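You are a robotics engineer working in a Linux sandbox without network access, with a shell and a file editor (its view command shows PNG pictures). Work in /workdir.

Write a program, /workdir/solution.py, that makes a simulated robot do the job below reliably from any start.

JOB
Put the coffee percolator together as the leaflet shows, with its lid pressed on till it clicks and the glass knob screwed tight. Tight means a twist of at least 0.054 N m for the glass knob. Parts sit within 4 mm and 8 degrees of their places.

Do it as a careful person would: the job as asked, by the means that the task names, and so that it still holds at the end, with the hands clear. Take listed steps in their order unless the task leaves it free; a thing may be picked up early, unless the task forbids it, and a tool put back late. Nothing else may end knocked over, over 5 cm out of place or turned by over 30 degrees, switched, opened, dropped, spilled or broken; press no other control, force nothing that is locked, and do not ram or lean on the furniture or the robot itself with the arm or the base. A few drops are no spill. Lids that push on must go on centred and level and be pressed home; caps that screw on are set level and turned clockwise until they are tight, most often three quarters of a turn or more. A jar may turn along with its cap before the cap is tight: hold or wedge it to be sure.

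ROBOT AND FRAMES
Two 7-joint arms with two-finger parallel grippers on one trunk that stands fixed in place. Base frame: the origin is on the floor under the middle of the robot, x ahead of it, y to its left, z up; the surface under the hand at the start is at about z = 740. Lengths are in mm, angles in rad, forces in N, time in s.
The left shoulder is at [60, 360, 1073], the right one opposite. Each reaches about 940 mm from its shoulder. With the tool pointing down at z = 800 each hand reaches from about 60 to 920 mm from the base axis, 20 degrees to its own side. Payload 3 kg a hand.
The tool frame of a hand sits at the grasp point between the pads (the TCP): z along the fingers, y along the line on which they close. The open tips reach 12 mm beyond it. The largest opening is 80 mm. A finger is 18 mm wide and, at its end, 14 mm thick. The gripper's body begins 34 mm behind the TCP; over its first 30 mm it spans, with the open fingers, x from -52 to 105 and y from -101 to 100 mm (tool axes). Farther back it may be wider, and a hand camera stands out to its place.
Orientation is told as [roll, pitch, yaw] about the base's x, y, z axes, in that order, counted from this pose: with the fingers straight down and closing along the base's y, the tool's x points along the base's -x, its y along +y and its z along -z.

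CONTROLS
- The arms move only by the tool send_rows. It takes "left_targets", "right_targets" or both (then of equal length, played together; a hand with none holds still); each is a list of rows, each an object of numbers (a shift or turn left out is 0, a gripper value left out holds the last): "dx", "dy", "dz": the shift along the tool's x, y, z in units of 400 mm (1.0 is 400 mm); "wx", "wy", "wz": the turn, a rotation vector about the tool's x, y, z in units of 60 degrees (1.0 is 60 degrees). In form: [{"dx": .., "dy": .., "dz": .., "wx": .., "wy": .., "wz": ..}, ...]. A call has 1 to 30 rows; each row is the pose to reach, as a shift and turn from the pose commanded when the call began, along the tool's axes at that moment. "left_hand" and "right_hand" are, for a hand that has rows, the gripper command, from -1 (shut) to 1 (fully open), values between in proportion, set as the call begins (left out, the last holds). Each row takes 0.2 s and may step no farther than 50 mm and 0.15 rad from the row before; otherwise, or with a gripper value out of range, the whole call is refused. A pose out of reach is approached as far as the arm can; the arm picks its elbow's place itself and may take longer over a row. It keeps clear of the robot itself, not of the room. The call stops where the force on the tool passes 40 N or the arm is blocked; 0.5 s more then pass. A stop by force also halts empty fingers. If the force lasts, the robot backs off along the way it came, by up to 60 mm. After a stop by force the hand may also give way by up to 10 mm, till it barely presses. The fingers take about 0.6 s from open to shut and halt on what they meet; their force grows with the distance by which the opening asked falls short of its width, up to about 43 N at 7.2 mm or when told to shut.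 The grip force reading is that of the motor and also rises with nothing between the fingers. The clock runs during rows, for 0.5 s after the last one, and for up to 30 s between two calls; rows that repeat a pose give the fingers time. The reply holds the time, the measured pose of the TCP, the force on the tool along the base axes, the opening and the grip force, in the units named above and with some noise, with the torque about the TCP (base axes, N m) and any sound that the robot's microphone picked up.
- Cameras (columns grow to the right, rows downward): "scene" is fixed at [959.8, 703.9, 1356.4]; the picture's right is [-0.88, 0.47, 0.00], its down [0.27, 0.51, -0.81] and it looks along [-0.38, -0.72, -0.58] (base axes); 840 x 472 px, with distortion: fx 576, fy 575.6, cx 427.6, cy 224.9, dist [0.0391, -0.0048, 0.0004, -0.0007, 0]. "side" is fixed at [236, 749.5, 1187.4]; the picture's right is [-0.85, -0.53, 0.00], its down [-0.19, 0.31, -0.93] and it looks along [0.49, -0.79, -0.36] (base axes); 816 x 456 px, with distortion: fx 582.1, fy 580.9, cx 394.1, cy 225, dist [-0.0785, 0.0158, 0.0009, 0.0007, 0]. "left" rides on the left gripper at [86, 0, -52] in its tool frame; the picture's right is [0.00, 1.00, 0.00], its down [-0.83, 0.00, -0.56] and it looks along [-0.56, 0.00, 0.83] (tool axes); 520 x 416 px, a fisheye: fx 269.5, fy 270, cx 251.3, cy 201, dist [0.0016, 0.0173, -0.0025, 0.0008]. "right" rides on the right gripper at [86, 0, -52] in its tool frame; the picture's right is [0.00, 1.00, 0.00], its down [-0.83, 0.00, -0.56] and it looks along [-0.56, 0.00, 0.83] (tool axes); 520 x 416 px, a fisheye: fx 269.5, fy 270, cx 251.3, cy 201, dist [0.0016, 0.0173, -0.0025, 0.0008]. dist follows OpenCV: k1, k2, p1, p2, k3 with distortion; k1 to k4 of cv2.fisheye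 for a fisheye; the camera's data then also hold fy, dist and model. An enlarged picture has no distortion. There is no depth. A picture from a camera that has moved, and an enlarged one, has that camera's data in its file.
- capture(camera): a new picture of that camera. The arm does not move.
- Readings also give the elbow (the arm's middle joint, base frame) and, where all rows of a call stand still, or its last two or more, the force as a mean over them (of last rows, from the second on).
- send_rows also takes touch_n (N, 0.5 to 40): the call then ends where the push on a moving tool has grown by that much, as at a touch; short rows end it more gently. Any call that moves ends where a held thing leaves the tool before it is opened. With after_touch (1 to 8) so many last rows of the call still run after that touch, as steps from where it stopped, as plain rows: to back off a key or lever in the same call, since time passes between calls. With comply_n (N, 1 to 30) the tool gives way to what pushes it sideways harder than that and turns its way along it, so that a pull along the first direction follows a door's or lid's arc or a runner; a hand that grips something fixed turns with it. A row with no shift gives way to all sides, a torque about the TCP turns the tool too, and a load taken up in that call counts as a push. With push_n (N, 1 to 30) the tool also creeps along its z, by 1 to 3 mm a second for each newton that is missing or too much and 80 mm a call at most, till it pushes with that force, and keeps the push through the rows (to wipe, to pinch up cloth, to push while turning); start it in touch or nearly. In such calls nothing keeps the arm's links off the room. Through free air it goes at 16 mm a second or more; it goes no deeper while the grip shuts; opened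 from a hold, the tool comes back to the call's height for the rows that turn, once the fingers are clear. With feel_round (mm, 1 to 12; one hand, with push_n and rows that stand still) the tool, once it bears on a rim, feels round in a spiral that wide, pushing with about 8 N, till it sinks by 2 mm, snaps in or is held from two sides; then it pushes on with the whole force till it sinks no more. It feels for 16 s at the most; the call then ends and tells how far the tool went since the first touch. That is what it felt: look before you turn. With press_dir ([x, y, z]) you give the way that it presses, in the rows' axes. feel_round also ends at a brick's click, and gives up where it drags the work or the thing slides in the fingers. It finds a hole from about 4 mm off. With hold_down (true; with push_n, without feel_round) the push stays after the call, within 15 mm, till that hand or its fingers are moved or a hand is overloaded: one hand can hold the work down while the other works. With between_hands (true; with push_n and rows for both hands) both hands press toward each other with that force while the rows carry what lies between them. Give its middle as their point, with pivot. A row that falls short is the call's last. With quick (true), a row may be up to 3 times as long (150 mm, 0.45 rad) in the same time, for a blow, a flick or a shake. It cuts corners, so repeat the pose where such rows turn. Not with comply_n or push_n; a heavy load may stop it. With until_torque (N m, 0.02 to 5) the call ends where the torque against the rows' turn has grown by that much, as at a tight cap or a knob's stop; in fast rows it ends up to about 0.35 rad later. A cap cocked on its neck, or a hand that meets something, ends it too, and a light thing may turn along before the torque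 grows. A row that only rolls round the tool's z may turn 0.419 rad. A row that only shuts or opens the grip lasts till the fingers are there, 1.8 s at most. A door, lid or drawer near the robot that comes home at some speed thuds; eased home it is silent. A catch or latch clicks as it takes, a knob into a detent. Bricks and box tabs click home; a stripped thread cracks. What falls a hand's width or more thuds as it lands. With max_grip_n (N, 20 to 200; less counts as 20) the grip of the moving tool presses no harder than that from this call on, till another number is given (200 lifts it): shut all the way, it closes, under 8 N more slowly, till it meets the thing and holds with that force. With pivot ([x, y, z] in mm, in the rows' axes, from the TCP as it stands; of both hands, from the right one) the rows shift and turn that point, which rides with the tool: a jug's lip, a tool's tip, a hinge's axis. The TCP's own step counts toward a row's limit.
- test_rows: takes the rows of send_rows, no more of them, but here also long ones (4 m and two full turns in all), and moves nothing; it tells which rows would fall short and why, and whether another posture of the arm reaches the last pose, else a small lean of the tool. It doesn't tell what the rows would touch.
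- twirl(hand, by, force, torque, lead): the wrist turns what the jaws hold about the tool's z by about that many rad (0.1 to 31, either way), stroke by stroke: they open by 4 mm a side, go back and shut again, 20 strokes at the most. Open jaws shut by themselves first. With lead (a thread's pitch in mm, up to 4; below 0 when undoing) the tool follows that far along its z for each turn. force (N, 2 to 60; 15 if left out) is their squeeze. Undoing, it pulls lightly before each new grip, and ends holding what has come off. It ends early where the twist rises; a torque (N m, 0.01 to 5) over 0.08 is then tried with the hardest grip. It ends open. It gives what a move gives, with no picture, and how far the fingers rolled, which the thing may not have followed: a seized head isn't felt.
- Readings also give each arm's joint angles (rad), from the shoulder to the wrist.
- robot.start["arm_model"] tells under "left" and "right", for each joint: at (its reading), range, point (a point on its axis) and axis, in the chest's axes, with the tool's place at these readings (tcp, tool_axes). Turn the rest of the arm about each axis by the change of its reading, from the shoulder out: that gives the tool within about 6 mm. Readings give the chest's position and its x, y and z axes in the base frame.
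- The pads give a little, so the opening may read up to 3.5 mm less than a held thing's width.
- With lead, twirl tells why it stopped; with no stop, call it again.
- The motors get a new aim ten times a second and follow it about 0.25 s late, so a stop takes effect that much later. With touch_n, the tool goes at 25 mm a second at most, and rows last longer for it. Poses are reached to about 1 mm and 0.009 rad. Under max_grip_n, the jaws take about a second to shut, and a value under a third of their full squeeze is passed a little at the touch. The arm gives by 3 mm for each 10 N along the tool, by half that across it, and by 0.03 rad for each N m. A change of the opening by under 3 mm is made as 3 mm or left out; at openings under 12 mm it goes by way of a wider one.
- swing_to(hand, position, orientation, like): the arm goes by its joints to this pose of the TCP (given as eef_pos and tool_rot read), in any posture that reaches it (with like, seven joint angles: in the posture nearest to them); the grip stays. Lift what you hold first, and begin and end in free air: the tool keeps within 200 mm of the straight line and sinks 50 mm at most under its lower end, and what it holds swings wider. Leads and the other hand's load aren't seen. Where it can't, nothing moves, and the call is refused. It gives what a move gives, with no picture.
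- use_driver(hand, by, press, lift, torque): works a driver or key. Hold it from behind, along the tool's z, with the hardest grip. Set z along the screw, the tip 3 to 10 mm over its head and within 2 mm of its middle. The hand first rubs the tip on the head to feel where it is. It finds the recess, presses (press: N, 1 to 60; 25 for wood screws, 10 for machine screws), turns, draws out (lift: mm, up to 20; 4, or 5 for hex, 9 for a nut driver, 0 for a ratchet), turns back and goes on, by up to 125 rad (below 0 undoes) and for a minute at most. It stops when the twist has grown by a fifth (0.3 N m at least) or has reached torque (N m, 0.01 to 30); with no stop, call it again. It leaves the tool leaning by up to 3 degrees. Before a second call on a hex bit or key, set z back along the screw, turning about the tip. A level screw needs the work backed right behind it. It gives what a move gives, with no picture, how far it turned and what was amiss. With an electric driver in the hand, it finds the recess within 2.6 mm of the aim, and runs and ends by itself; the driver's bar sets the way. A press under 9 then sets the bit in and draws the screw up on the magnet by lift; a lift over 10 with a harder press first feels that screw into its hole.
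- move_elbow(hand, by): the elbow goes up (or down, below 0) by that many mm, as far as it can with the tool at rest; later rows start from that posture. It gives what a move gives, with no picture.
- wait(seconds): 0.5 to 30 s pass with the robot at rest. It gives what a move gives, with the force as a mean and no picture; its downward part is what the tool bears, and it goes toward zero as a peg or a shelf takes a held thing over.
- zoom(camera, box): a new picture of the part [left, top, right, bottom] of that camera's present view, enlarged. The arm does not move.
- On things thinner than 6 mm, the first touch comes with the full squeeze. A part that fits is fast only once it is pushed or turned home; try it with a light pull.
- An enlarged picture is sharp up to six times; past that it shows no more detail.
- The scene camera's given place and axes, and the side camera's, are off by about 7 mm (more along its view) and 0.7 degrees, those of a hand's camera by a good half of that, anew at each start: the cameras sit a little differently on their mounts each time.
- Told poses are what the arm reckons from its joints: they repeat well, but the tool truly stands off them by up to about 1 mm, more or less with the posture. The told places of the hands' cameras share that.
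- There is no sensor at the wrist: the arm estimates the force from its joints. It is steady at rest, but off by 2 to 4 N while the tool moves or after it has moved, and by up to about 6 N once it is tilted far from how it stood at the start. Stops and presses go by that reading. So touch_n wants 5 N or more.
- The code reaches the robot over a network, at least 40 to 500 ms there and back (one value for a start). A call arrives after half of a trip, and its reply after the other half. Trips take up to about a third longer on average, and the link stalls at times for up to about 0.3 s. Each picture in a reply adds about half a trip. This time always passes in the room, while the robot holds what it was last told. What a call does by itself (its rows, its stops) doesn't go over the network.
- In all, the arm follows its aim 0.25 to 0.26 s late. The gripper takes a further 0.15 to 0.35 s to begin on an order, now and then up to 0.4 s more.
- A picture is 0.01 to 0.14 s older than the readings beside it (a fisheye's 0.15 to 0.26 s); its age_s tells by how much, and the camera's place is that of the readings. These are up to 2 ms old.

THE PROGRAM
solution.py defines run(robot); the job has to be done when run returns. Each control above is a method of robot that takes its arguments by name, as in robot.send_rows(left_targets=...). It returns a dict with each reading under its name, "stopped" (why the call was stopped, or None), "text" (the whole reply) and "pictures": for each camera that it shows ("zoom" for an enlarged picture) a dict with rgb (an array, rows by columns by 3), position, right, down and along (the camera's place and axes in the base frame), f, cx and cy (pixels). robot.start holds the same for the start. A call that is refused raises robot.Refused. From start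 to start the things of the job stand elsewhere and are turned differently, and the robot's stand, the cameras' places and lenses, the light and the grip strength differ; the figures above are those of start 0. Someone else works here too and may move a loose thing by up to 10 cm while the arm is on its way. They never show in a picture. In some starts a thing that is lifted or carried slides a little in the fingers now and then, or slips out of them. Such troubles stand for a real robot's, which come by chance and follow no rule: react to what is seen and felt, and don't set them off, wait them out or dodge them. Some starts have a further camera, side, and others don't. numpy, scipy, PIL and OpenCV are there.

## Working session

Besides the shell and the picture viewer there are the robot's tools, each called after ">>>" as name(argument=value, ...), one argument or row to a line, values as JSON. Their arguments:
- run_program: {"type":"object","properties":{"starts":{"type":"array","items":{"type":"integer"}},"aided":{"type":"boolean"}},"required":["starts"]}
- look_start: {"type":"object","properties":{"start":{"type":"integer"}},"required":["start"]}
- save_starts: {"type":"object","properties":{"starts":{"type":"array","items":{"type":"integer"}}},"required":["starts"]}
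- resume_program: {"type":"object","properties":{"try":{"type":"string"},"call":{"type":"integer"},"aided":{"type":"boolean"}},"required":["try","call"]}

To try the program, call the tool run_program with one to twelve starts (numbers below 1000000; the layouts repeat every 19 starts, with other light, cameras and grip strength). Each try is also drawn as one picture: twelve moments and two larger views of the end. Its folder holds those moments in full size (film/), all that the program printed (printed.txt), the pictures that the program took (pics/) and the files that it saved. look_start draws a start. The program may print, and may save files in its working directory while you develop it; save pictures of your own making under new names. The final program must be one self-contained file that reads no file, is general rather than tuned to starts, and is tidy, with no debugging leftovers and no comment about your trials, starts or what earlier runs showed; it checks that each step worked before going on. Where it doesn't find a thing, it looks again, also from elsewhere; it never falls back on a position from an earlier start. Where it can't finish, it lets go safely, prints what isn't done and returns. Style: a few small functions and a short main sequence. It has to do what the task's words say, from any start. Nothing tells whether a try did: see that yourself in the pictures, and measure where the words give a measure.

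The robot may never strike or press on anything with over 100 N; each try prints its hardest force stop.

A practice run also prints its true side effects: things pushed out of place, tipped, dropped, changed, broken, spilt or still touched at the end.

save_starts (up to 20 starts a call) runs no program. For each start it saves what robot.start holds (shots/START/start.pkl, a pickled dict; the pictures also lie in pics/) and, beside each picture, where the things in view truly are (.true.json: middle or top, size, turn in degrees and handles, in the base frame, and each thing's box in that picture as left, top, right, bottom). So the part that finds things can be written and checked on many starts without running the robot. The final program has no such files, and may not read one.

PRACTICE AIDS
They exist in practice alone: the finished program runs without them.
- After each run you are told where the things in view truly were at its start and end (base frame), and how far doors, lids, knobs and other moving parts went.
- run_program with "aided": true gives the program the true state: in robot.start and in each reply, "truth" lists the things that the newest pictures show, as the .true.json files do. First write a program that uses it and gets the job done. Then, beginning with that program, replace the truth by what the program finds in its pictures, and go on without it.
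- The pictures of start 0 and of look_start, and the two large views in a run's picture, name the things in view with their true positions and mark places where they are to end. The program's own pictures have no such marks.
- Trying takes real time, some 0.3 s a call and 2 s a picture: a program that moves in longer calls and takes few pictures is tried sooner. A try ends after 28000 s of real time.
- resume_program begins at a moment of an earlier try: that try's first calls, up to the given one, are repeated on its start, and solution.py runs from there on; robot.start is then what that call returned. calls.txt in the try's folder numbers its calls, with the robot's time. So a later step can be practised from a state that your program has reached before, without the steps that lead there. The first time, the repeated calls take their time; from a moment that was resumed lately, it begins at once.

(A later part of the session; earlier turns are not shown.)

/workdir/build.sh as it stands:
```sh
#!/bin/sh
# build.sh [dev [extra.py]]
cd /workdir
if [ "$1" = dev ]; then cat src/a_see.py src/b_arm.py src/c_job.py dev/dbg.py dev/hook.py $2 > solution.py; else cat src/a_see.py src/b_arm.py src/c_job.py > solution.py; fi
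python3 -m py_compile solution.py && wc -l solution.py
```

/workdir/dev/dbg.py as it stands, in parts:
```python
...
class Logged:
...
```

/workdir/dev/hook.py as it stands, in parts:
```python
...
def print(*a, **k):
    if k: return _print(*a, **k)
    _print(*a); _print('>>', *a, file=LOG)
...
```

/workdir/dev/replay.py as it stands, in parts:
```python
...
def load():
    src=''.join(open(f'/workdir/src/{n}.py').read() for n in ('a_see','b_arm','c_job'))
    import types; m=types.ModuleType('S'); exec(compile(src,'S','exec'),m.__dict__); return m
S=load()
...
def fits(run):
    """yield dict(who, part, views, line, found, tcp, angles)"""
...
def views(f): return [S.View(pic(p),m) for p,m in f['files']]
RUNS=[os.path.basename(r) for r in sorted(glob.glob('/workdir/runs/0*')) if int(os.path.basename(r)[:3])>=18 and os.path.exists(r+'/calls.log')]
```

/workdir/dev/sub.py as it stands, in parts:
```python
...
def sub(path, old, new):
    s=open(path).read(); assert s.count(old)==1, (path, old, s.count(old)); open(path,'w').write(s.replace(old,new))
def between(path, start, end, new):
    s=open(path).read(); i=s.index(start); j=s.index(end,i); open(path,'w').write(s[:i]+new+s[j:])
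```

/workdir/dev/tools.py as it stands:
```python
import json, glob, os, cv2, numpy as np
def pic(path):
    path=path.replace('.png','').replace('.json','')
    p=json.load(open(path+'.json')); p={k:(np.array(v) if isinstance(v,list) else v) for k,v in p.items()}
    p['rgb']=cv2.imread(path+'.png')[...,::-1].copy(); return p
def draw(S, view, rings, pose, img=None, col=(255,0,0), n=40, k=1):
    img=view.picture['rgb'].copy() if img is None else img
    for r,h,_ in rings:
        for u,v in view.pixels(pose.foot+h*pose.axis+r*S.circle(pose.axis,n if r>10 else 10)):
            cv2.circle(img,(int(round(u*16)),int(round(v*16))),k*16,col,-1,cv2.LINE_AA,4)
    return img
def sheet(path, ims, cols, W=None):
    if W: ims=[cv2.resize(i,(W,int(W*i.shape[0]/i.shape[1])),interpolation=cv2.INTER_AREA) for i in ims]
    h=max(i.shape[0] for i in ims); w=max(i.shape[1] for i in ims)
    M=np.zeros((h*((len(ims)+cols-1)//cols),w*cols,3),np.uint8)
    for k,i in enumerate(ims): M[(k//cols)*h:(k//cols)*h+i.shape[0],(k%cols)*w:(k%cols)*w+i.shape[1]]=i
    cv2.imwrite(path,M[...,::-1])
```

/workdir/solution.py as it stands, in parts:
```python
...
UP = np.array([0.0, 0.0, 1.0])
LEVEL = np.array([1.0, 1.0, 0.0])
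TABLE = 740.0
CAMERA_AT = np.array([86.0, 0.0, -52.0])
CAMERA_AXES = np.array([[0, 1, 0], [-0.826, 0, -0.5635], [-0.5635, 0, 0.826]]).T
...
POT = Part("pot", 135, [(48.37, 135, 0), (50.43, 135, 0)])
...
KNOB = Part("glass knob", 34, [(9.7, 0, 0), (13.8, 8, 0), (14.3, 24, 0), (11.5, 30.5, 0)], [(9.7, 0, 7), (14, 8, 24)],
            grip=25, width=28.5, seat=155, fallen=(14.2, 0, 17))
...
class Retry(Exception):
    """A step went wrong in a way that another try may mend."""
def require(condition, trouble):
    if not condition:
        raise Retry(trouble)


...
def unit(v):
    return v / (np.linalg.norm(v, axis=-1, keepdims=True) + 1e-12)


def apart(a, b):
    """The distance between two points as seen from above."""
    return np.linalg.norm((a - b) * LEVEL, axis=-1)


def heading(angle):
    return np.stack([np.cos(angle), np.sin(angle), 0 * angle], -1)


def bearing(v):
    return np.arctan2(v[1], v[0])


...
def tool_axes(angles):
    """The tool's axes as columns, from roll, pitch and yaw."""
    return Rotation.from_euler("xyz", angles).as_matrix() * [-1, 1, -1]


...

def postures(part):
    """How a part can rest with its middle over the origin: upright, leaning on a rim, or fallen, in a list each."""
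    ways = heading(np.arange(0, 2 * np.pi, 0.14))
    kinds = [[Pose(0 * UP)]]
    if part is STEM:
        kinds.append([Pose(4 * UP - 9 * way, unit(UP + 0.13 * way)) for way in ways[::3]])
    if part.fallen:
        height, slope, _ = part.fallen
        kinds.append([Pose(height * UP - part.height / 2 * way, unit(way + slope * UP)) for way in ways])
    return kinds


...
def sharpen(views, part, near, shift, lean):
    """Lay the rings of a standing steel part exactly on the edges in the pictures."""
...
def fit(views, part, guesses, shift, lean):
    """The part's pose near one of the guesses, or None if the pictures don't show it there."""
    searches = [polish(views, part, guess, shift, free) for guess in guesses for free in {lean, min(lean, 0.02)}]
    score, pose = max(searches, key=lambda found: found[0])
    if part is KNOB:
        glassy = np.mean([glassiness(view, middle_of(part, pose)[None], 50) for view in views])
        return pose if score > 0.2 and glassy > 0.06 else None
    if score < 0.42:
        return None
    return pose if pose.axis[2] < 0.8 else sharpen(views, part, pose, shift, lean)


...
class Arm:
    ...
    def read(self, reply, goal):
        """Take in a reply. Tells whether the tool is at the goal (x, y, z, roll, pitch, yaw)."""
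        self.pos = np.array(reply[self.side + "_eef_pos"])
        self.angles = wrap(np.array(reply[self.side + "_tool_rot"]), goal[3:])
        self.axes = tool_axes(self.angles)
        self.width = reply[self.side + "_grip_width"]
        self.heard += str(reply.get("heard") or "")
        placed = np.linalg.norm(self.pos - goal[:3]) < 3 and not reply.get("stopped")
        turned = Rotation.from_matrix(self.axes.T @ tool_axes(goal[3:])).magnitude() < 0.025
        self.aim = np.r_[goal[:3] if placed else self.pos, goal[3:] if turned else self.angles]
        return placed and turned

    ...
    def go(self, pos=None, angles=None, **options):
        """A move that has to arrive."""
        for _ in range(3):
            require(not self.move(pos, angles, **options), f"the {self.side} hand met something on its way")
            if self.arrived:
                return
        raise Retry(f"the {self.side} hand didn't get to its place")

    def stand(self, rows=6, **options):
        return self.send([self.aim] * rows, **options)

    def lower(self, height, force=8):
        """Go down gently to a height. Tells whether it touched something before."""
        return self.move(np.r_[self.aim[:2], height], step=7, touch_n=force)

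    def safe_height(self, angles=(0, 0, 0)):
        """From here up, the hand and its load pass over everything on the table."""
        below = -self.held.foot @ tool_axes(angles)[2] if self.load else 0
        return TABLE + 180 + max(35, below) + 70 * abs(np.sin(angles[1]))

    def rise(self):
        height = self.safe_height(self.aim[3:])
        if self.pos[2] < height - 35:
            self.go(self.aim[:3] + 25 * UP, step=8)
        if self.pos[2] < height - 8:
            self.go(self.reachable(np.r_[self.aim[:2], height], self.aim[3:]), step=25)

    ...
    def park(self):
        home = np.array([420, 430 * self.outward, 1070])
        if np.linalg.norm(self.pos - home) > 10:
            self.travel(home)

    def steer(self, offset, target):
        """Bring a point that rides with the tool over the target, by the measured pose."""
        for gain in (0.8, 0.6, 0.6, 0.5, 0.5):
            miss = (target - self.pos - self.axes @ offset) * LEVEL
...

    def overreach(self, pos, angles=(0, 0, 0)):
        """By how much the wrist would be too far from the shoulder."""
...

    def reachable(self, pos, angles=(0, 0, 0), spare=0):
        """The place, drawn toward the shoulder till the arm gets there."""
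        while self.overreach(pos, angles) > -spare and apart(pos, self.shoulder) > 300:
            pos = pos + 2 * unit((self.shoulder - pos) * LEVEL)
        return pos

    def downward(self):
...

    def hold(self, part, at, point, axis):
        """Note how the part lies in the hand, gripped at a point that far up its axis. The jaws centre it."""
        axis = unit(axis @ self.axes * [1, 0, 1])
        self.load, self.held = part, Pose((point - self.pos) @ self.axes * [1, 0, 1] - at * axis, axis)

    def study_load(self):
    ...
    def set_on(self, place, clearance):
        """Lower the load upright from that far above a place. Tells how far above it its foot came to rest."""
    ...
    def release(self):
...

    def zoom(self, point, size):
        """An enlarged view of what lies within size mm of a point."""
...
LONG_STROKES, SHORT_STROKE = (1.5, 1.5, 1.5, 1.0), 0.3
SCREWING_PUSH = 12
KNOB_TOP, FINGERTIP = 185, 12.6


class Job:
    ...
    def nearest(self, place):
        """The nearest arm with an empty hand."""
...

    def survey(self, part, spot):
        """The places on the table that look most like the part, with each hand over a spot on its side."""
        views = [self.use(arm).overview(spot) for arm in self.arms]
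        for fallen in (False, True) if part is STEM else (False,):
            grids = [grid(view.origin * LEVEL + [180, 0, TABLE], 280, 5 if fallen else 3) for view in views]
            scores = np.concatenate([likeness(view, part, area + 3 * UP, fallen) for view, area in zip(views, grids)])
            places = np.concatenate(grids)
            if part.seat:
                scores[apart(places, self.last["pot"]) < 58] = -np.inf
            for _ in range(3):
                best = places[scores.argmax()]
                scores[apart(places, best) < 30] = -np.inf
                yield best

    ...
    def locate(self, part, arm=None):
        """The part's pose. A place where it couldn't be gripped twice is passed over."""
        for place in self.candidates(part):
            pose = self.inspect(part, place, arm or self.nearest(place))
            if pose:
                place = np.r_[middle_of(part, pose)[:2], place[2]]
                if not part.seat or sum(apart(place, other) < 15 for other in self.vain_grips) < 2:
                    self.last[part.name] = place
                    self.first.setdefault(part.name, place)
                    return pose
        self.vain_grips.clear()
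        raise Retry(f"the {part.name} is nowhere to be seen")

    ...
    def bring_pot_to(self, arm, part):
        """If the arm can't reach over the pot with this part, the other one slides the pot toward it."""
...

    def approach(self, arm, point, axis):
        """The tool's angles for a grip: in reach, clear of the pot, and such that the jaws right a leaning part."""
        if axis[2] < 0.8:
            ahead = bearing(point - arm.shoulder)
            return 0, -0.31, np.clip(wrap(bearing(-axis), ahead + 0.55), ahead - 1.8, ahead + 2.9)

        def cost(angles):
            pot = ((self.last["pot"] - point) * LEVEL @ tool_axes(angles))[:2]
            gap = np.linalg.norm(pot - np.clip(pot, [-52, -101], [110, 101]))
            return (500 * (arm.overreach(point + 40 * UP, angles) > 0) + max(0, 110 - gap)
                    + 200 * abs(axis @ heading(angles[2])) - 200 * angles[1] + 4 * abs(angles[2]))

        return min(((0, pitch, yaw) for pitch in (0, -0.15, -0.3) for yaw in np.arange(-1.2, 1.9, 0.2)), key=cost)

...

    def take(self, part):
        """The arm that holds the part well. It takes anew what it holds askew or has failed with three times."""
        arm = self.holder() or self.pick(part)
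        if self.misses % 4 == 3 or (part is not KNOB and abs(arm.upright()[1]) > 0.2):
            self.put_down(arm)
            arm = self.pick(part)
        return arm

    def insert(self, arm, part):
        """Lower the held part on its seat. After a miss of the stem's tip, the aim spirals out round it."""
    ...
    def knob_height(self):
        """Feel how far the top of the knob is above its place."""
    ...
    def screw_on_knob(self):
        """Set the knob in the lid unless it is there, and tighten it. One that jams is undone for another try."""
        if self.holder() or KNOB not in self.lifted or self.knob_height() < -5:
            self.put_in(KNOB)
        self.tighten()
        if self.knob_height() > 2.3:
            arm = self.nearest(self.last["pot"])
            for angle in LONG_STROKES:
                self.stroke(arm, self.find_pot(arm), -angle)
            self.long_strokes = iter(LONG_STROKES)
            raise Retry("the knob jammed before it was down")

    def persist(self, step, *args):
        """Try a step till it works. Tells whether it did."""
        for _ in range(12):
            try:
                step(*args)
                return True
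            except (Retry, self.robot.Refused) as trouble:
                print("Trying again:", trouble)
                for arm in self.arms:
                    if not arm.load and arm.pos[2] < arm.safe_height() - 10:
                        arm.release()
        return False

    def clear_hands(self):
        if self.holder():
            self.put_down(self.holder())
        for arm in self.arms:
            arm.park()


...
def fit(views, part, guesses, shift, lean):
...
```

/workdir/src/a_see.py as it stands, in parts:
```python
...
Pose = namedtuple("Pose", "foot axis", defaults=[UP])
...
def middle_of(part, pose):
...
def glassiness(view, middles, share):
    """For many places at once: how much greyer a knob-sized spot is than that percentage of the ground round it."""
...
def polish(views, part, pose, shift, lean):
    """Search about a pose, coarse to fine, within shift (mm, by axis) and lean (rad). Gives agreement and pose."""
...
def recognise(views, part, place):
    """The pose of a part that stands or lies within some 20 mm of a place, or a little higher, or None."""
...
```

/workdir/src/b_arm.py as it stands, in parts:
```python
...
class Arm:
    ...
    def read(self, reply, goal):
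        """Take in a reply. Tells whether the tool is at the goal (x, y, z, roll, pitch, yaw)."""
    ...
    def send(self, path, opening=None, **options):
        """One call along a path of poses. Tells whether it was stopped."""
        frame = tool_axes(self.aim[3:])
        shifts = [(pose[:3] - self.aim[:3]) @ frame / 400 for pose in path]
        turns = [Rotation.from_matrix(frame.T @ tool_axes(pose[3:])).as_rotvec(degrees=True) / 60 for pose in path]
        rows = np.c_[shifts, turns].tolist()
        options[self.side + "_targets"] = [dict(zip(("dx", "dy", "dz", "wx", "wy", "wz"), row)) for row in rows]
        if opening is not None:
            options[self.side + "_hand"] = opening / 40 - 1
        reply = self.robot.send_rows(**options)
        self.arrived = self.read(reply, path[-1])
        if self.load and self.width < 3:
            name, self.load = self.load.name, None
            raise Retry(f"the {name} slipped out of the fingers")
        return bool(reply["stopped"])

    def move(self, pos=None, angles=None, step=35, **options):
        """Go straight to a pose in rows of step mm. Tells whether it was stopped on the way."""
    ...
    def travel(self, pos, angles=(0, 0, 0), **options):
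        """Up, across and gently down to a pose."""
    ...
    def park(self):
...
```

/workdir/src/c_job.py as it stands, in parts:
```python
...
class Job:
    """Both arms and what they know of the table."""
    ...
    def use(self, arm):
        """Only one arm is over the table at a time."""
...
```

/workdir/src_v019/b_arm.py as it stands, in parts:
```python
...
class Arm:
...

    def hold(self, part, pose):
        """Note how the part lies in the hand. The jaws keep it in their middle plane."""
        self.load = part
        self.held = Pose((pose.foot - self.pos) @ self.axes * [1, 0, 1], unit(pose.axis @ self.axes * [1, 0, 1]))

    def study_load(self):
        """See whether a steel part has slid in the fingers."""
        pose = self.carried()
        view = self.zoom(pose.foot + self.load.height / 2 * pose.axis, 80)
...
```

```bash
cd /workdir; cat dev/replay.py | head -60; grep -h "FIT .* glass knob" runs/02[01]_*/calls.log | sed 's/array//g; s/  */ /g' | python3 -c "
import sys,re
import numpy as np
rows=[]
for l in sys.stdin:
    m=re.match(r' FIT (\w+) glass knob \[([^]]*)\] \((.*)\) (\[[^]]*\])? ?truth \[([^]]*)\] t(\d+)',l)
    if not m: continue
    who,sc,pose,gl,tr,t=m.groups()
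    sc=max(map(float,sc.split(',')))
    tr=np.array(tr.split(),float)
    nums=[float(x) for x in re.findall(r'-?\d+\.?\d*',pose)]
    d=np.hypot(nums[0]-tr[0],nums[1]-tr[1])
    g=np.mean([float(x) for x in re.findall(r'-?\d+\.?\d*',gl)]) if gl else None
    rows.append((who,d<32,'None' not in pose,sc,g,int(t)))
for who in ('recognise','pick'):
  for near in (True,False):
    for ok in (True,False):
        r=sorted({(x[3],None if x[4] is None else round(x[4],2),x[5]>45) for x in rows if x[:3]==(who,near,ok)},key=lambda x:x[0])
        print(who,'near' if near else 'far','acc' if ok else 'rej',len(r),' '.join(f'{a}/{b}'+('L' if c else '') for a,b,c in r).replace('/None',''))
"
```

```text
import sys,glob,re,os,importlib.util; sys.path.insert(0,'/workdir/dev')
from tools import *
def load():
    src=''.join(open(f'/workdir/src/{n}.py').read() for n in ('a_see','b_arm','c_job'))
    import types; m=types.ModuleType('S'); exec(compile(src,'S','exec'),m.__dict__); return m
S=load()
np.set_printoptions(precision=2,suppress=True,linewidth=160)
def nums(s): return np.array([float(x) for x in re.findall(r'-?\d+\.?\d*(?:e-?\d+)?',s)])
PARTS={p.name:p for p in (S.STEM,S.BASKET,S.PLATE,S.LID,S.KNOB,S.STEM_TIP,S.POT)}
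def fits(run):
    """yield dict(who, part, views, line, found, tcp, angles)"""
    L=open(f'/workdir/runs/{run}/calls.log').read().split('\n')
    Z=sorted(glob.glob(f'/workdir/runs/{run}/pics/*_zoom.png'),key=lambda p:int(os.path.basename(p).split('_')[0]))
    mounts={'left':np.zeros(6),'right':np.zeros(6)}; k=0; last=[]; tcp=None
    for l in L:
        m=re.match(r'\s+MOUNT (\w+) (.*)',l)
        if m: mounts[m[1]]=nums(m[2])
        m=re.search(r'\| t[\d.]+ (\[.*?\]) (\[.*?\])',l)
        if m: tcp,ang=nums(m[1]),nums(m[2])
        m=re.match(r"#\d+ R\S+ zoom \{'camera': '(\w+)'",l)
        if m: last.append((Z[k],mounts[m[1]])); k+=1
        m=re.match(r'\s+FIT (\w+) (.*?) \[(.*?)\] \((.*)',l)
        if m:
            n=2 if m[1]=='recognise' and m[2] in('pump stem','glass knob') else 1
            a=re.findall(r'array\((\[.*?\])\)',m[4])
            t=re.search(r'truth (\[.*?\]) t(\d+)',l)
            yield dict(who=m[1],part=PARTS[m[2]],files=last[-n:],line=re.sub(r'\s+',' ',l.replace('array','')),scores=nums(m[3]),
                       found=None if 'None' in m[4] else S.Pose(nums(a[0]),S.unit(nums(a[1]))),guess=nums(a[0]),tcp=tcp,ang=ang,truth=(nums(t[1]),int(t[2])) if t else None,run=run)
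def views(f): return [S.View(pic(p),m) for p,m in f['files']]
RUNS=[os.path.basename(r) for r in sorted(glob.glob('/workdir/runs/0*')) if int(os.path.basename(r)[:3])>=18 and os.path.exists(r+'/calls.log')]
recognise near acc 51 0.2/0.22L 0.21/0.23L 0.21/0.24L 0.21/0.22L 0.22/0.24L 0.22/0.25L 0.22/0.2L 0.22/0.23L 0.23/0.24L 0.23/0.25L 0.26/0.32L 0.26/0.3L 0.27/0.25 0.27/0.3L 0.28/0.31L 0.28/0.29L 0.28/0.26 0.28/0.21L 0.28/0.3L 0.29/0.31L 0.29/0.32L 0.29/0.3L 0.3/0.32L 0.3/0.3L 0.3/0.3 0.3/0.24 0.3/0.27 0.3/0.21 0.31/0.22 0.31/0.2L 0.31/0.24 0.31/0.28 0.32/0.34L 0.33/0.36L 0.33/0.34L 0.33/0.18 0.33/0.22 0.35/0.32 0.35/0.35 0.35/0.36L 0.35/0.27 0.35/0.3 0.35/0.22 0.36/0.3 0.36/0.09 0.36/0.15 0.36/0.03 0.36/0.34 0.36/0.32 0.37/0.32 0.38/0.31
recognise near rej 0 
recognise far acc 11 0.21/-0.02 0.22/-0.02 0.22/-0.01 0.22/0.1L 0.22/-0.02L 0.23/-0.03L 0.23/0.1L 0.23/-0.02L 0.23/0.11L 0.24/-0.03L 0.24/-0.02L
recognise far rej 23 0.01L 0.02L 0.03L 0.04L 0.05L 0.06L 0.07L 0.08L 0.08 0.09L 0.1L 0.11L 0.12L 0.13L 0.14L 0.15L 0.15 0.16L 0.16 0.17L 0.19L 0.23L 0.24L
pick near acc 34 0.2/0.23 0.22/0.22 0.25/0.29 0.26/0.17 0.27/0.2 0.27/0.26 0.27/0.21 0.28/0.21 0.28/0.18 0.29/0.2 0.3/0.28 0.32/0.32 0.32/0.23 0.33/0.25 0.34/0.43L 0.34/0.19 0.35/0.26 0.35/0.27 0.35/0.28 0.35/0.29L 0.35/0.2 0.36/0.27 0.36/0.15 0.36/0.49 0.36/0.47L 0.37/0.17 0.38/0.23 0.38/0.41 0.38/0.4 0.39/0.51L 0.4/0.53L 0.4/0.26 0.42/0.54L 0.46/0.54L
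pick near rej 3 0.18L 0.19L 0.2L
pick far acc 3 0.2/0.07L 0.2/0.08L 0.21/-0.07L
pick far rej 7 0.13L 0.13 0.14L 0.14 0.16 0.17 0.18L
```

```bash
cd /workdir; nproc; cat > dev/t_knobgate.py <<'E'
from replay import *
from multiprocessing import Pool
def one(f):
    V=views(f); K=S.KNOB
    got={}
    def spy(views, part, guesses, shift, lean):
        s=[S.polish(views,part,g,shift,fr) for g in guesses for fr in {lean,min(lean,.02)}]
        sc,p=max(s,key=lambda x:x[0])
        got.update(sc=sc,p=p,gl=np.mean([S.glassiness(v,S.middle_of(part,p)[None],50) for v in views]))
        return None
    old=S.fit; S.fit=spy
    try:
        if f['who']=='recognise':
            if f['found']: place=np.r_[S.middle_of(K,f['found'])[:2],740]
            else: place=np.r_[f['guess'][:2],740]
            S.recognise(V,K,place)
        else:
            spy(V,K,[f['prev']],(4,4,.5),.02)
    finally: S.fit=old
    m=S.middle_of(K,got['p'])
    d=np.hypot(*(m[:2]-f['truth'][0][:2])) if f['truth'] else -1
    return f['run'],f['who'],round(d,1),round(got['sc'],3),round(got['gl'],2),f['truth'][1] if f['truth'] else -1, m.round()
F=[];seen=set()
for r in RUNS:
    prev=None
    for f in fits(r):
        if f['part'] is not S.KNOB: continue
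        f['prev']=prev
        if f['found'] and f['who']=='recognise': prev=f['found']
        key=(r,f['who'],tuple((f['guess'][:2]/15).round()))
        if key in seen or (f['who']=='recognise' and f['scores'].max()<0.13): continue
        seen.add(key); f['part']=None; f['found']=f['found'] and tuple(f['found']); f['prev']=f['prev'] and tuple(f['prev']); F.append(f)
def wrap(f):
    f['found']=f['found'] and S.Pose(*f['found']); f['prev']=f['prev'] and S.Pose(*f['prev']); return one(f)
print(len(F))
with Pool(4) as p: R=p.map(wrap,F)
import pickle; pickle.dump(R,open('/tmp/knobgate.pkl','wb'))
for r in sorted(R,key=lambda r:r[3]+r[4]):
    if r[3]+r[4]>0.2 and (r[3]+r[4]<0.5 or r[2]>6): print(*r)
E
cd dev && OMP_NUM_THREADS=1 timeout 570 python3 t_knobgate.py
```

```text
2
115
020_start72 pick 54.0 0.133 0.07 90 [ 518. -207.  753.]
021_start87 recognise 713.0 0.188 0.06 90 [872. 224. 754.]
021_start83 recognise 197.8 0.158 0.09 90 [687. 122. 766.]
020_start72 recognise 51.9 0.233 0.02 90 [ 517. -211.  756.]
021_start87 recognise 164.2 0.233 0.03 90 [ 682. -340.  755.]
020_start72 recognise 54.3 0.226 0.04 90 [ 515. -210.  760.]
021_start83 recognise 178.5 0.142 0.13 90 [700. 105. 754.]
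021_start87 pick 101.4 0.204 0.08 90 [ 624. -365.  754.]
021_start89 recognise 90.3 0.219 0.09 0 [ 535. -318.  754.]
021_start83 recognise 196.1 0.15 0.16 90 [688. 121. 755.]
021_start87 recognise 99.1 0.222 0.1 90 [ 622. -366.  755.]
021_start85 pick 4.6 0.182 0.15 90 [ 695. -207.  761.]
021_start83 recognise 694.5 0.137 0.26 90 [ 312. -625.  763.]
019_start62 recognise -1 0.252 0.15 -1 [ 416. -203.  757.]
021_start83 recognise 696.7 0.123 0.28 90 [ 309. -626.  765.]
021_start87 recognise 324.1 0.126 0.29 90 [ 317. -646.  751.]
021_start90 pick 3.0 0.202 0.23 0 [ 605. -365.  762.]
021_start83 recognise 1.1 0.209 0.23 90 [730. -70. 755.]
019_start60 pick -1 0.285 0.19 -1 [ 630. -294.  757.]
020_start73 pick 5.9 0.183 0.3 90 [ 473. -311.  762.]
021_start87 recognise 1003.8 0.155 0.33 90 [328. 581. 764.]
021_start89 pick 0.3 0.291 0.2 0 [ 549. -229.  762.]
021_start92 pick 1.0 0.284 0.21 0 [ 463. -286.  758.]
```

```bash
cd /workdir; for r in runs/0*; do if [ -f $r/calls.log ]; then awk -v r=$r '/TEST DROP/{t=NR} {a[NR]=$0} /slipped out/{ if (NR-t>6) {print r; print a[NR-3]; print a[NR-2]; print a[NR-1]; print $0} }' $r/calls.log | sed 's/send_rows//; s/  */ /g; s/T\[[^]]*\]//; s/F\[[^]]*\]//' | cut -c1-250; fi; done
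```

```text
runs/016_start0
>> Trying again: the left hand met something on its way
#231 {'left_targets': 3} | t350.6 [635.8, 117.4, 966.0] [0.003, -0.161, 0.004]   w12.7 g42.9 
#232 {'left_targets': 5} | t352.1 [626.4, 215.5, 1004.4] [0.003, -0.005, 0.007]   w0.0 g31.2 stopped in row 5 (left hand): the held thing left the tool; the commanded pose is now the measured one ['heard: thud']['heard']
>> Trying again: the spreader plate slipped out of the fingers
runs/017_start0
#89 {'touch_n': 10, 'left_targets': 4} | t127.2 [640.1, 113.4, 1012.0] [0.003, 0.005, 0.0]   w5.7 g42.5 
#90 {'left_targets': 2} | t128.2 [638.7, 112.8, 1012.4] [0.003, 0.005, 0.0]   w5.7 g42.9 
#91 {'touch_n': 8, 'left_targets': 20} | t132.7 [638.1, 112.6, 912.2] [0.003, 0.005, 0.0]   w0.0 g31.5 stopped in row 15 (left hand): the held thing left the tool; the commanded pose is now the measured one 
>> Trying again: the pump stem slipped out of the fingers
runs/017_start0
#187 {'right_targets': 6, 'right_hand': -1.0} | t282.3 [630.8, -161.9, 759.9] [0.0, 0.004, -0.002]   w14.1 g43.0 
#188 {'right_targets': 5} | t283.9 [630.6, -161.8, 784.4] [0.0, 0.004, -0.002]   w14.1 g43.2 
#189 {'right_targets': 8} | t285.4 [631.2, -162.1, 890.1] [0.0, 0.004, -0.002]   w0.0 g32.7 stopped in row 5 (right hand): the held thing left the tool; the commanded pose is now the measured one 
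>> Trying again: the spreader plate slipped out of the fingers
runs/019_start58
#185 R4.2 {'touch_n': 8, 'right_targets': 7} | t334.7 [710.4, -315.9, 777.8] [0.0, -0.002, -0.001]   w53.0 g0.1 
#186 R6.8 {'right_targets': 6, 'right_hand': -1.0} | t337.2 [710.5, -315.9, 777.9] [0.0, -0.002, -0.001]   w30.8 g42.1 
#187 R4.4 {'right_targets': 5} | t338.7 [710.6, -315.8, 802.4] [0.0, -0.004, -0.001]   w0.0 g32.4 stopped in row 5 (right hand): the held thing left the tool; the commanded pose is now the measured one 
>> Trying again: the lid slipped out of the fingers
runs/020_start78
#220 R2.7 {'left_targets': 5} | t360.3 [756.0, 24.1, 887.0] [-0.002, 0.002, -0.002]   w13.0 g30.9 
#221 R3.1 {'left_targets': 4} | t361.8 [755.7, 24.0, 955.0] [-0.002, 0.002, -0.002]   w13.0 g31.1 
#222 R2.1 {'left_targets': 5} | t363.1 [751.0, 110.6, 989.1] [-0.003, 0.002, -0.002]   w0.0 g23.6 stopped in row 4 (left hand): the held thing left the tool; the commanded pose is now the measured one 
>> Trying again: the spreader plate slipped out of the fingers
runs/020_start78
#329 R3.7 {'right_targets': 5} | t518.0 [749.5, 23.9, 894.1] [0.002, 0.016, 0.002]   w13.9 g31.2 
#330 R3.4 {'right_targets': 4} | t519.4 [745.8, 21.5, 956.7] [0.002, 0.016, 0.002]   w13.9 g30.6 
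#331 R3.9 {'right_targets': 10} | t521.2 [662.6, -160.0, 956.1] [0.005, 0.012, 0.002]   w0.0 g24.4 stopped in row 7 (right hand): the held thing left the tool; the commanded pose is now the measured one ['heard: thud']['heard']
>> Trying again: the spreader plate slipped out of the fingers
runs/020_start81
#293 R3.5 {'left_targets': 7} | t456.3 [589.5, -175.7, 956.0] [0.002, 0.01, -0.004]   w13.0 g31.0 
#294 R2.0 {'left_targets': 2} | t457.2 [589.6, -175.8, 955.8] [0.002, 0.01, -0.004]   w13.0 g31.3 
#295 R2.3 {'touch_n': 10, 'left_targets': 19} | t458.3 [589.6, -176.1, 940.2] [0.002, 0.01, -0.004]   w0.0 g24.4 stopped in row 2 (left hand): the held thing left the tool; the commanded pose is now the measured one ['heard: thud']['heard']
>> Trying again: the spreader plate slipped out of the fingers
runs/021_start87
#172 R3.1 {'touch_n': 8, 'left_targets': 7} | t259.7 [726.7, 318.6, 786.4] [0.0, 0.0, 0.002]   w35.8 g0.1 
#173 R5.1 {'left_targets': 6, 'left_hand': -1.0} | t261.9 [726.7, 318.6, 786.4] [0.0, 0.0, 0.002]   w13.4 g38.1 
#174 R2.3 {'left_targets': 5} | t263.1 [726.3, 318.8, 811.4] [0.0, 0.0, 0.002]   w0.0 g29.0 stopped in row 5 (left hand): the held thing left the tool; the commanded pose is now the measured one 
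>> Trying again: the basket slipped out of the fingers
runs/021_start87
#240 R4.2 {'right_targets': 6, 'right_hand': -1.0} | t373.0 [677.1, -239.4, 761.6] [-0.002, 0.0, 0.001]   w14.2 g37.9 
#241 R4.4 {'right_targets': 5} | t374.6 [677.2, -239.6, 786.2] [-0.002, 0.0, 0.001]   w14.2 g38.1 
#242 R5.0 {'right_targets': 8} | t376.6 [676.7, -239.5, 939.7] [-0.002, 0.0, 0.001]   w0.0 g26.3 stopped in row 7 (right hand): the held thing left the tool; the commanded pose is now the measured one ['heard: thud']['heard']
>> Trying again: the spreader plate slipped out of the fingers
runs/021_start87
#336 R4.3 {'right_targets': 6, 'right_hand': -1.0} | t526.5 [596.1, -331.4, 769.5] [-0.004, 0.005, 1.602]   w28.6 g38.1 
#337 R3.0 {'right_targets': 5} | t528.1 [595.9, -331.2, 794.0] [-0.004, 0.005, 1.602]   w28.6 g37.8 
#338 R1.8 {'right_targets': 8} | t529.2 [595.5, -330.1, 854.3] [-0.004, 0.005, 1.602]   w0.0 g29.9 stopped in row 3 (right hand): the held thing left the tool; the commanded pose is now the measured one 
>> Trying again: the glass knob slipped out of the fingers
runs/021_start93
#143 R4.0 {'left_targets': 5} | t236.1 [709.1, 439.1, 811.2] [0.0, -0.005, -0.004]   w13.4 g41.8 
#144 R5.6 {'left_targets': 8} | t238.4 [708.5, 439.4, 961.8] [0.0, -0.005, -0.004]   w13.4 g42.4 
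#145 R3.2 {'left_targets': 8} | t240.0 [645.5, 356.4, 980.2] [0.002, -0.005, -0.004]   w0.0 g32.6 stopped in row 4 (left hand): the held thing left the tool; the commanded pose is now the measured one ['heard: thud']['heard']
>> Trying again: the basket slipped out of the fingers
runs/021_start94
#202 R4.7 {'right_targets': 6, 'right_hand': -1.0} | t311.3 [587.4, -279.6, 760.5] [0.0, -0.004, -0.004]   w14.0 g40.5 
#203 R2.9 {'right_targets': 5} | t312.9 [587.7, -279.4, 785.7] [0.0, -0.004, -0.004]   w14.0 g40.9 
#204 R2.7 {'right_targets': 8} | t314.4 [587.1, -280.0, 878.2] [0.0, -0.005, -0.004]   w0.0 g31.7 stopped in row 4 (right hand): the held thing left the tool; the commanded pose is now the measured one 
>> Trying again: the spreader plate slipped out of the fingers
```

View /workdir/start0/pics/000_scene.png

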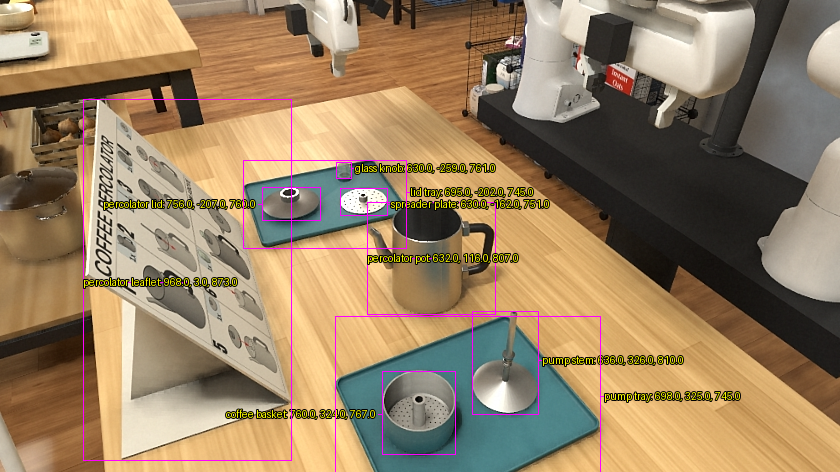

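```bash
cd /workdir; cat > dev/x_stuck.py <<'E'

LAYOUT = 11
def run(robot):
    r = Logged(robot, LAYOUT)
    job = Job(r)
    L, R = job.arms
    def joints(tag):
        x = robot.wait(seconds=0.5)
        print(tag, np.round(x['left_eef_pos']), np.round(x['left_tool_rot'], 2), np.round(x['left_joint angles'], 2), np.round(x['left_elbow']))
    L.aim = np.r_[L.pos, L.angles]
    joints('stuck')
    for k in range(2):
        try:
            L.park(); joints('parked')
            L.travel(np.array([744., 31, 1056])); joints('over pot')
        except Retry as e:
            print(e); joints('failed')
    L.park()
    x = robot.swing_to(hand='left', position=[420, 430, 1070], orientation=[0, 0, 0], like=[0, -0.3, 0, 2.3, 0, 1.1, 0])
    print(x['text'])
E
./build.sh dev dev/x_stuck.py
```

```text
871 solution.py
```

>>> resume_program(
  try="021_start87",
  call=642,
)

```text
start 87: the program ran to its end; ended at 1081 s after 11 calls; force stops 0; side effects: none; picture: runs/022_start87/film.png
truly, at the start (base frame, mm): percolator pot middle [754.0, 26.0, 807.0], turned -136.0 degrees; pump stem middle [683.0, 285.0, 810.0], turned -81.0 degrees; coffee basket middle [805.0, 304.0, 767.0], turned -81.0 degrees; spreader plate middle [677.0, -240.0, 751.0], turned -90.0 degrees; percolator lid middle [807.0, -275.0, 760.0], turned -90.0 degrees; glass knob middle [596.0, -331.0, 758.0], turned 82.0 degrees; pump tray middle [744.0, 294.0, 745.0], turned -81.0 degrees; lid tray middle [745.0, -275.0, 745.0], turned -90.0 degrees
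truly, at the end (base frame, mm): percolator pot middle [748.0, 21.0, 807.0], turned -135.0 degrees; pump stem middle [753.0, 26.0, 810.0], turned -14.0 degrees; coffee basket middle [752.0, 26.0, 829.0], turned -89.0 degrees; spreader plate middle [752.0, 25.0, 859.0], turned -90.0 degrees; percolator lid middle [753.0, 26.0, 883.0], turned -90.0 degrees; glass knob middle [530.0, -402.0, 754.0], turned 101.0 degrees
stuck [ 758.   94. 1043.] [-0.   -0.    0.17] [ 2.86 -1.25 -1.58  1.04 -1.29  1.71  0.95] [ 372.  365. 1170.]
parked [ 419.  430. 1070.] [0. 0. 0.] [ 1.25 -1.44 -1.01  2.51 -1.03  1.78  0.71] [  29.  674. 1157.]
over pot [ 744.   31. 1056.] [0. 0. 0.] [ 0.7   0.82 -0.47  0.95  0.34  1.44  0.32] [ 299.  207. 1236.]
parked [ 419.  429. 1070.] [-0.  0.  0.] [ 0.56 -0.73 -0.68  2.6  -0.46  1.19  0.21] [ -50.  491. 1351.]
over pot [ 744.   31. 1056.] [-0.  0.  0.] [ 0.72  0.82 -0.51  0.96  0.37  1.44  0.31] [ 297.  205. 1236.]
time: 1081.1
left_eef_pos: [419.8, 429.8, 1069.6]
left_tool_rot: [-0.002, -0.002, -0.002]
left_wrist_force: [-1.7, 0.6, 0.0]
left_wrist_torque: [-0.11, -0.25, 0.11]
left_grip_width: 0.0
left_gripper_force: 29.3
left_joint angles: [-0.316, -0.569, 0.115, 2.625, 0.072, 1.082, -0.255]
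left_elbow: [-33.1, 319.9, 1383.0]
right_eef_pos: [419.6, -429.8, 1069.3]
right_tool_rot: [-0.007, -0.008, 0.002]
right_wrist_force: [0.1, -0.4, 1.1]
right_wrist_torque: [-0.01, 0.07, 0.08]
right_grip_width: 16.0
right_gripper_force: 0.0
right_joint angles: [-2.395, 0.85, 2.323, 2.59, -0.621, 1.267, 0.337]
right_elbow: [-46.1, -540.0, 1324.0]
chest position: [0.1, -0.0, 1073.1]
chest axes: [[1.0, 0.0, 0.0], [0.0, 1.0, 0.0], [0.0, 0.0, 1.0]]
```

```bash
cd /workdir; cat > dev/x_yaw.py <<'E'

LAYOUT = 11
def run(robot):
    job = Job(Logged(robot, LAYOUT))
    for arm in job.arms:
        arm.aim = np.r_[arm.pos, arm.angles]
    for arm in job.arms:
        job.use(arm)
        x = robot.swing_to(hand=arm.side, position=[420, 430 * arm.outward, 1070], orientation=[0, 0, 0], like=[0, -0.5, 0, 2.6, 0, 1.1, 0])
        print(x[arm.side + '_joint angles'], x['time'], x['stopped'])
        arm.read(x, np.r_[420, 430 * arm.outward, 1070, 0, 0, 0])
        p = np.array([600., 360 * arm.outward, 1000])
        for yaw in (0, 1.8, 2.4, 2.9, 3.3, 0, -1.8, -2.4, -2.9, -3.3, 0):
            arm.move(p, (0, -0.31, yaw))
            x = robot.wait(seconds=0.5)
            print(arm.side, yaw, arm.arrived, np.round(arm.angles, 2), np.round(x[arm.side + '_joint angles'], 2))
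E
./build.sh dev dev/x_yaw.py
```

```text
867 solution.py
```

>>> resume_program(
  try="021_start87",
  call=642,
)

```text
start 87: the program ran to its end; ended at 1155 s after 51 calls; force stops 0; side effects: none; picture: runs/023_start87/film.png
truly, at the start (base frame, mm): percolator pot middle [754.0, 26.0, 807.0], turned -136.0 degrees; pump stem middle [683.0, 285.0, 810.0], turned -81.0 degrees; coffee basket middle [805.0, 304.0, 767.0], turned -81.0 degrees; spreader plate middle [677.0, -240.0, 751.0], turned -90.0 degrees; percolator lid middle [807.0, -275.0, 760.0], turned -90.0 degrees; glass knob middle [596.0, -331.0, 758.0], turned 82.0 degrees; pump tray middle [744.0, 294.0, 745.0], turned -81.0 degrees; lid tray middle [745.0, -275.0, 745.0], turned -90.0 degrees
truly, at the end (base frame, mm): percolator pot middle [748.0, 21.0, 807.0], turned -135.0 degrees; pump stem middle [753.0, 26.0, 810.0], turned -14.0 degrees; spreader plate middle [752.0, 25.0, 859.0], turned -90.0 degrees; percolator lid middle [753.0, 26.0, 883.0], turned -90.0 degrees; glass knob middle [530.0, -402.0, 754.0], turned 101.0 degrees; lid tray middle [745.0, -275.0, 745.0], turned -90.0 degrees
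[-0.073, -0.571, -0.112, 2.625, -0.065, 1.082, -0.138] 1058.7 None
left 0 True [ 0.   -0.31 -0.  ] [ 0.02 -0.04 -0.02  2.43  0.    0.45 -0.  ]
left 1.8 True [-0.   -0.31  1.8 ] [ 0.04  0.11  0.05  2.12 -0.35  1.04  2.08]
left 2.4 True [ 0.   -0.31  2.4 ] [ 1.27  0.68 -1.4   1.97  0.45  1.29  2.07]
left 2.9 True [-0.   -0.31  2.89] [ 1.08  1.68 -1.94  1.8   1.31  2.13  2.07]
left 3.3 False [-0.   -0.31  2.91] [ 1.07  1.72 -1.97  1.8   1.33  2.16  2.07]
left 0 True [-0.   -0.31  0.  ] [ 1.54  1.06 -1.7   2.31  1.33  1.11 -0.83]
left -1.8 True [-0.   -0.31 -1.79] [ 1.22  0.68 -1.51  2.05  0.96  1.4  -2.47]
left -2.4 True [ 0.   -0.31 -2.4 ] [ 1.12  0.64 -1.38  1.94  0.76  1.47 -2.95]
left -2.9 True [ 0.   -0.31 -2.9 ] [ 1.09  0.62 -1.31  1.89  0.6   1.46 -3.34]
left -3.3 True [ 0.   -0.31 -3.3 ] [ 1.02  0.47 -1.14  1.91  0.35  1.36 -3.56]
left 0 True [-0.01 -0.31  0.  ] [ 1.58  0.83 -1.67  2.33  1.18  0.92 -0.77]
[-0.075, -0.569, -0.108, 2.623, -0.066, 1.084, -0.133] 1109.1 None
right 0 True [ 0.   -0.31 -0.  ] [ 0.02 -0.04 -0.02  2.42  0.    0.45 -0.  ]
right 1.8 True [ 0.   -0.31  1.8 ] [ 0.    0.11 -0.09  2.11  0.35  1.04 -2.09]
right 2.4 True [ 0.   -0.31  2.4 ] [-0.01  0.18 -0.05  1.99  0.22  1.22 -2.56]
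right 2.9 True [ 0.   -0.31  2.9 ] [-0.01  0.22 -0.01  1.92  0.07  1.31 -2.95]
right 3.3 True [-0.   -0.31  3.3 ] [-0.01  0.23  0.02  1.91 -0.05  1.31 -3.26]
right 0 True [-0.   -0.31 -0.  ] [-0.01 -0.04  0.01  2.43 -0.    0.45  0.  ]
right -1.8 True [ 0.   -0.31 -1.8 ] [ 0.01  0.11  0.08  2.11 -0.35  1.04  2.08]
right -2.4 True [ 0.   -0.31 -2.4 ] [ 1.27  0.68 -1.4   1.97  0.45  1.29  2.07]
right -2.9 True [-0.   -0.31 -2.9 ] [ 1.08  1.69 -1.95  1.8   1.31  2.13  2.07]
right -3.3 False [-0.   -0.31 -2.91] [ 1.06  1.72 -1.98  1.8   1.34  2.17  2.07]
right 0 True [-0.   -0.31  0.  ] [ 1.54  1.07 -1.71  2.31  1.33  1.11 -0.83]
```

```bash
cd /workdir; cp -r src src_v021; cat dev/sub.py; cat > /tmp/e1.py <<'E'
import sys; sys.path.insert(0,'/workdir/dev')
from sub import *
sub(a,'return pose if score > 0.2 and glassy > 0.06 else None','return pose if score > 0.17 and glassy > 0.06 else None')
sub(a,'''CAMERA_AT = ''','''REST_POSTURE = [0, -0.5, 0, 2.6, 0, 1.1, 0]
CAMERA_AT = ''')
sub(b,'''        self.width = reply[self.side + "_grip_width"]
''','''        self.width = reply[self.side + "_grip_width"]
        self.wound_up = np.abs(reply[self.side + "_joint angles"])[[0, 2]].max() > 1.2
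''')
sub(b,'''        home = np.array([420, 430 * self.outward, 1070])
        if np.linalg.norm(self.pos - home) > 10:
            self.travel(home)
''','''        """Go aside. A shoulder that has wound up toward its limits is unwound there."""
        home = np.array([420, 430 * self.outward, 1070])
        if np.linalg.norm(self.pos - home) > 10:
            self.travel(home)
        if self.wound_up:
            reply = self.robot.swing_to(hand=self.side, position=home.tolist(), orientation=[0, 0, 0],
                                        like=REST_POSTURE)
            self.read(reply, np.r_[home, 0, 0, 0])
''')
sub(b,'''        """The place, drawn toward the shoulder till the arm gets there."""
        while self.overreach(pos, angles) > -spare and apart(pos, self.shoulder) > 300:
            pos = pos + 2 * unit((self.shoulder - pos) * LEVEL)
        return pos
''','''        """The place, moved toward the shoulder or away from it till the arm gets there."""
        out = unit((pos - self.shoulder) * LEVEL)
        pos = pos + max(0, 290 - apart(pos, self.shoulder)) * out
        while self.overreach(pos, angles) > -spare and apart(pos, self.shoulder) > 300:
            pos = pos - 2 * out
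        return pos

    def easy_yaw(self, pos):
        """The middle of the range through which the hand can turn over a place."""
        return bearing(pos - self.shoulder) - self.outward * np.pi / 4
''')
sub(c,'''SCREWING_PUSH = 12
''','''SCREWING_PUSH = 12
RIGHTING_PITCH = -0.31
''')
sub(c,'''    def survey(self, part, spot):''','''    def failures_at(self, place):
        return sum(apart(place, other) < 15 for other in self.vain_grips)

    def free_place(self, arm):
        """The nearest place that a part was taken from."""
        places = [self.first[part.name] for part in self.lifted]
        return arm.reachable(min(places, key=lambda place: apart(place, arm.shoulder)), spare=20)

    def survey(self, part, spot):''')
sub(c,'sum(apart(place, other) < 15 for other in self.vain_grips) < 2:','self.failures_at(place) < 2:')
between(c,'    def approach(self','    def take(self','''    def approach(self, arm, part, pose):
        """The tool's angles for a grip: in reach, clear of the pot, and at best such that they right the part."""
        point = grip_point(part, pose)
        if standing(pose):
            prices = {(0, pitch, yaw): 200 * abs(pose.axis @ heading(yaw)) - 200 * pitch + 4 * abs(yaw)
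                      for pitch in (0, -0.15, -0.3) for yaw in np.arange(-1.2, 1.9, 0.2)}
        else:
            turns = np.arange(0, 2 * np.pi, np.pi / 2 if part is KNOB else np.pi)
            yaws = wrap(bearing(-pose.axis) + turns, arm.easy_yaw(point))
            prices = {(0, pitch, yaw): 35 - 200 * pitch for pitch in (0, -0.2) for yaw in yaws}
            prices[0, RIGHTING_PITCH, yaws[0]] = 0

        def cost(angles):
            pot = ((self.last["pot"] + np.outer([20, POT.height], UP) - point) @ tool_axes(angles))[:, :2]
            gap = np.linalg.norm(pot - np.clip(pot, [-52, -101], [110, 101]), axis=1).min()
            strained = arm.overreach(point + 40 * UP, angles) > 0 or abs(angles[2] - arm.easy_yaw(point)) > 2.7
            return prices[angles] + max(0, 110 - gap) + 500 * strained

        return sorted(prices, key=cost)[self.failures_at(self.last[part.name])]

    def grip(self, arm, part, pose, angles):
        """Look once more from just above the part and shut the fingers on it. Gives its pose."""
        self.vain_grips.append(self.last[part.name])
        self.use(arm).travel(grip_point(part, pose) + 40 * UP, angles, opening=part.width + 22)
        pose = fit([arm.zoom(middle_of(part, pose), 45 if part is KNOB else 85)], part, [pose], (4, 4, 0.5), 0.02)
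        require(pose, f"the {part.name} is no longer where it was")
        point, leeway = grip_point(part, pose), 4 if standing(pose) else 12
        arm.steer(np.zeros(3), point)
        if arm.lower(point[2]):
            require(arm.pos[2] < point[2] + leeway, f"the fingers met something by the {part.name}")
            arm.go(arm.aim[:3] + UP)
        arm.stand(opening=0)
        require(-3 < arm.width - part.width < 0.7 * leeway, f"the fingers didn't get the {part.name}")
        self.vain_grips.clear()
        self.lifted.append(part)
        return pose

    def lay_out(self, arm, part, pose):
        """Lay the gripped fallen part on a free place, pointing so that the hand can right it from there."""
        place = self.last[part.name] = self.free_place(arm)
        height, askew = arm.pos[2], wrap(arm.angles[2] - bearing(-pose.axis))
        arm.travel(np.r_[place[:2], height + 25], (0, arm.aim[4], arm.easy_yaw(place) + askew / 2))
        arm.lower(height - 8)
        arm.release()

    def pick(self, part):
        """Find, grip and lift the part. Gives the arm."""
        pose = self.locate(part)
        arm = self.nearest(pose.foot)
        if self.bring_pot_to(arm, part):
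            pose = self.locate(part, arm)
        angles = self.approach(arm, part, pose)
        pose = self.grip(arm, part, pose, angles)
        if not standing(pose) and angles[1] != RIGHTING_PITCH:
            self.lay_out(arm, part, pose)
            raise Retry(f"the {part.name} lay awkwardly and had to be moved")
        arm.hold(part, pose)
        arm.rise()
        return arm

    def put_down(self, arm):
        """Stand the load on a free place."""
        place = self.last[arm.load.name] = self.free_place(arm)
        self.use(arm).set_on(place, 70)
        arm.release()

''')
sub(b,'''    def hold(self, part, at, point, axis):
        """Note how the part lies in the hand, gripped at a point that far up its axis. The jaws centre it."""
        axis = unit(axis @ self.axes * [1, 0, 1])
        self.load, self.held = part, Pose((point - self.pos) @ self.axes * [1, 0, 1] - at * axis, axis)
''','''    def hold(self, part, pose):
        """Note how a part that was gripped in this pose lies in the hand. The jaws centre it."""
        point = grip_point(part, pose)
        axis = UP if standing(pose) else unit(pose.axis * LEVEL) + part.fallen[1] * UP
        axis = unit(axis @ self.axes * [1, 0, 1])
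        foot = (point - self.pos) @ self.axes * [1, 0, 1] - np.linalg.norm(point - pose.foot) * axis
        self.load, self.held = part, Pose(foot, axis)
''')
sub(a,'''def postures(part):''','''def standing(pose):
    return pose.axis[2] > 0.8


def grip_point(part, pose):
    return pose.foot + (part.grip if standing(pose) else part.fallen[2]) * pose.axis


def postures(part):''')
sub(a,'return pose if pose.axis[2] < 0.8 else sharpen(views, part, pose, shift, lean)','return sharpen(views, part, pose, shift, lean) if standing(pose) else pose')
sub(c,'self.knob_height() < -5','self.knob_height() < -3')
between(c,'    def persist(self','    def clear_hands','''    def recover(self):
        """After trouble, empty hands let go of whatever they touch, and wound-up arms unwind."""
        for arm in self.arms:
            if not arm.load and arm.pos[2] < arm.safe_height() - 10:
                arm.release()
            if arm.wound_up:
                arm.park()

    def persist(self, step, *args):
        """Try a step till it works. Tells whether it did."""
        for attempt in range(12):
            try:
                if attempt:
                    self.recover()
                step(*args)
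                return True
            except (Retry, self.robot.Refused) as trouble:
                print("Trying again:", trouble)
        return False

''')
sub(c,'''    def clear_hands(self):
''','''    def clear_hands(self):
        self.recover()
''')
E
python3 /tmp/e1.py && ./build.sh && python3 -c "
import ast,sys
print(max(len(l) for l in open('solution.py').read().split('\n')))"; awk 'length>120{print FILENAME": "FNR": "length}' src/*.py
```

```text
a,b,c=(f'/workdir/src/{n}.py' for n in ('a_see','b_arm','c_job'))
def sub(path, old, new):
    s=open(path).read(); assert s.count(old)==1, (path, old, s.count(old)); open(path,'w').write(s.replace(old,new))
def between(path, start, end, new):
    s=open(path).read(); i=s.index(start); j=s.index(end,i); open(path,'w').write(s[:i]+new+s[j:])
821 solution.py
125
src/c_job.py: 111: 123
src/c_job.py: 117: 125
```

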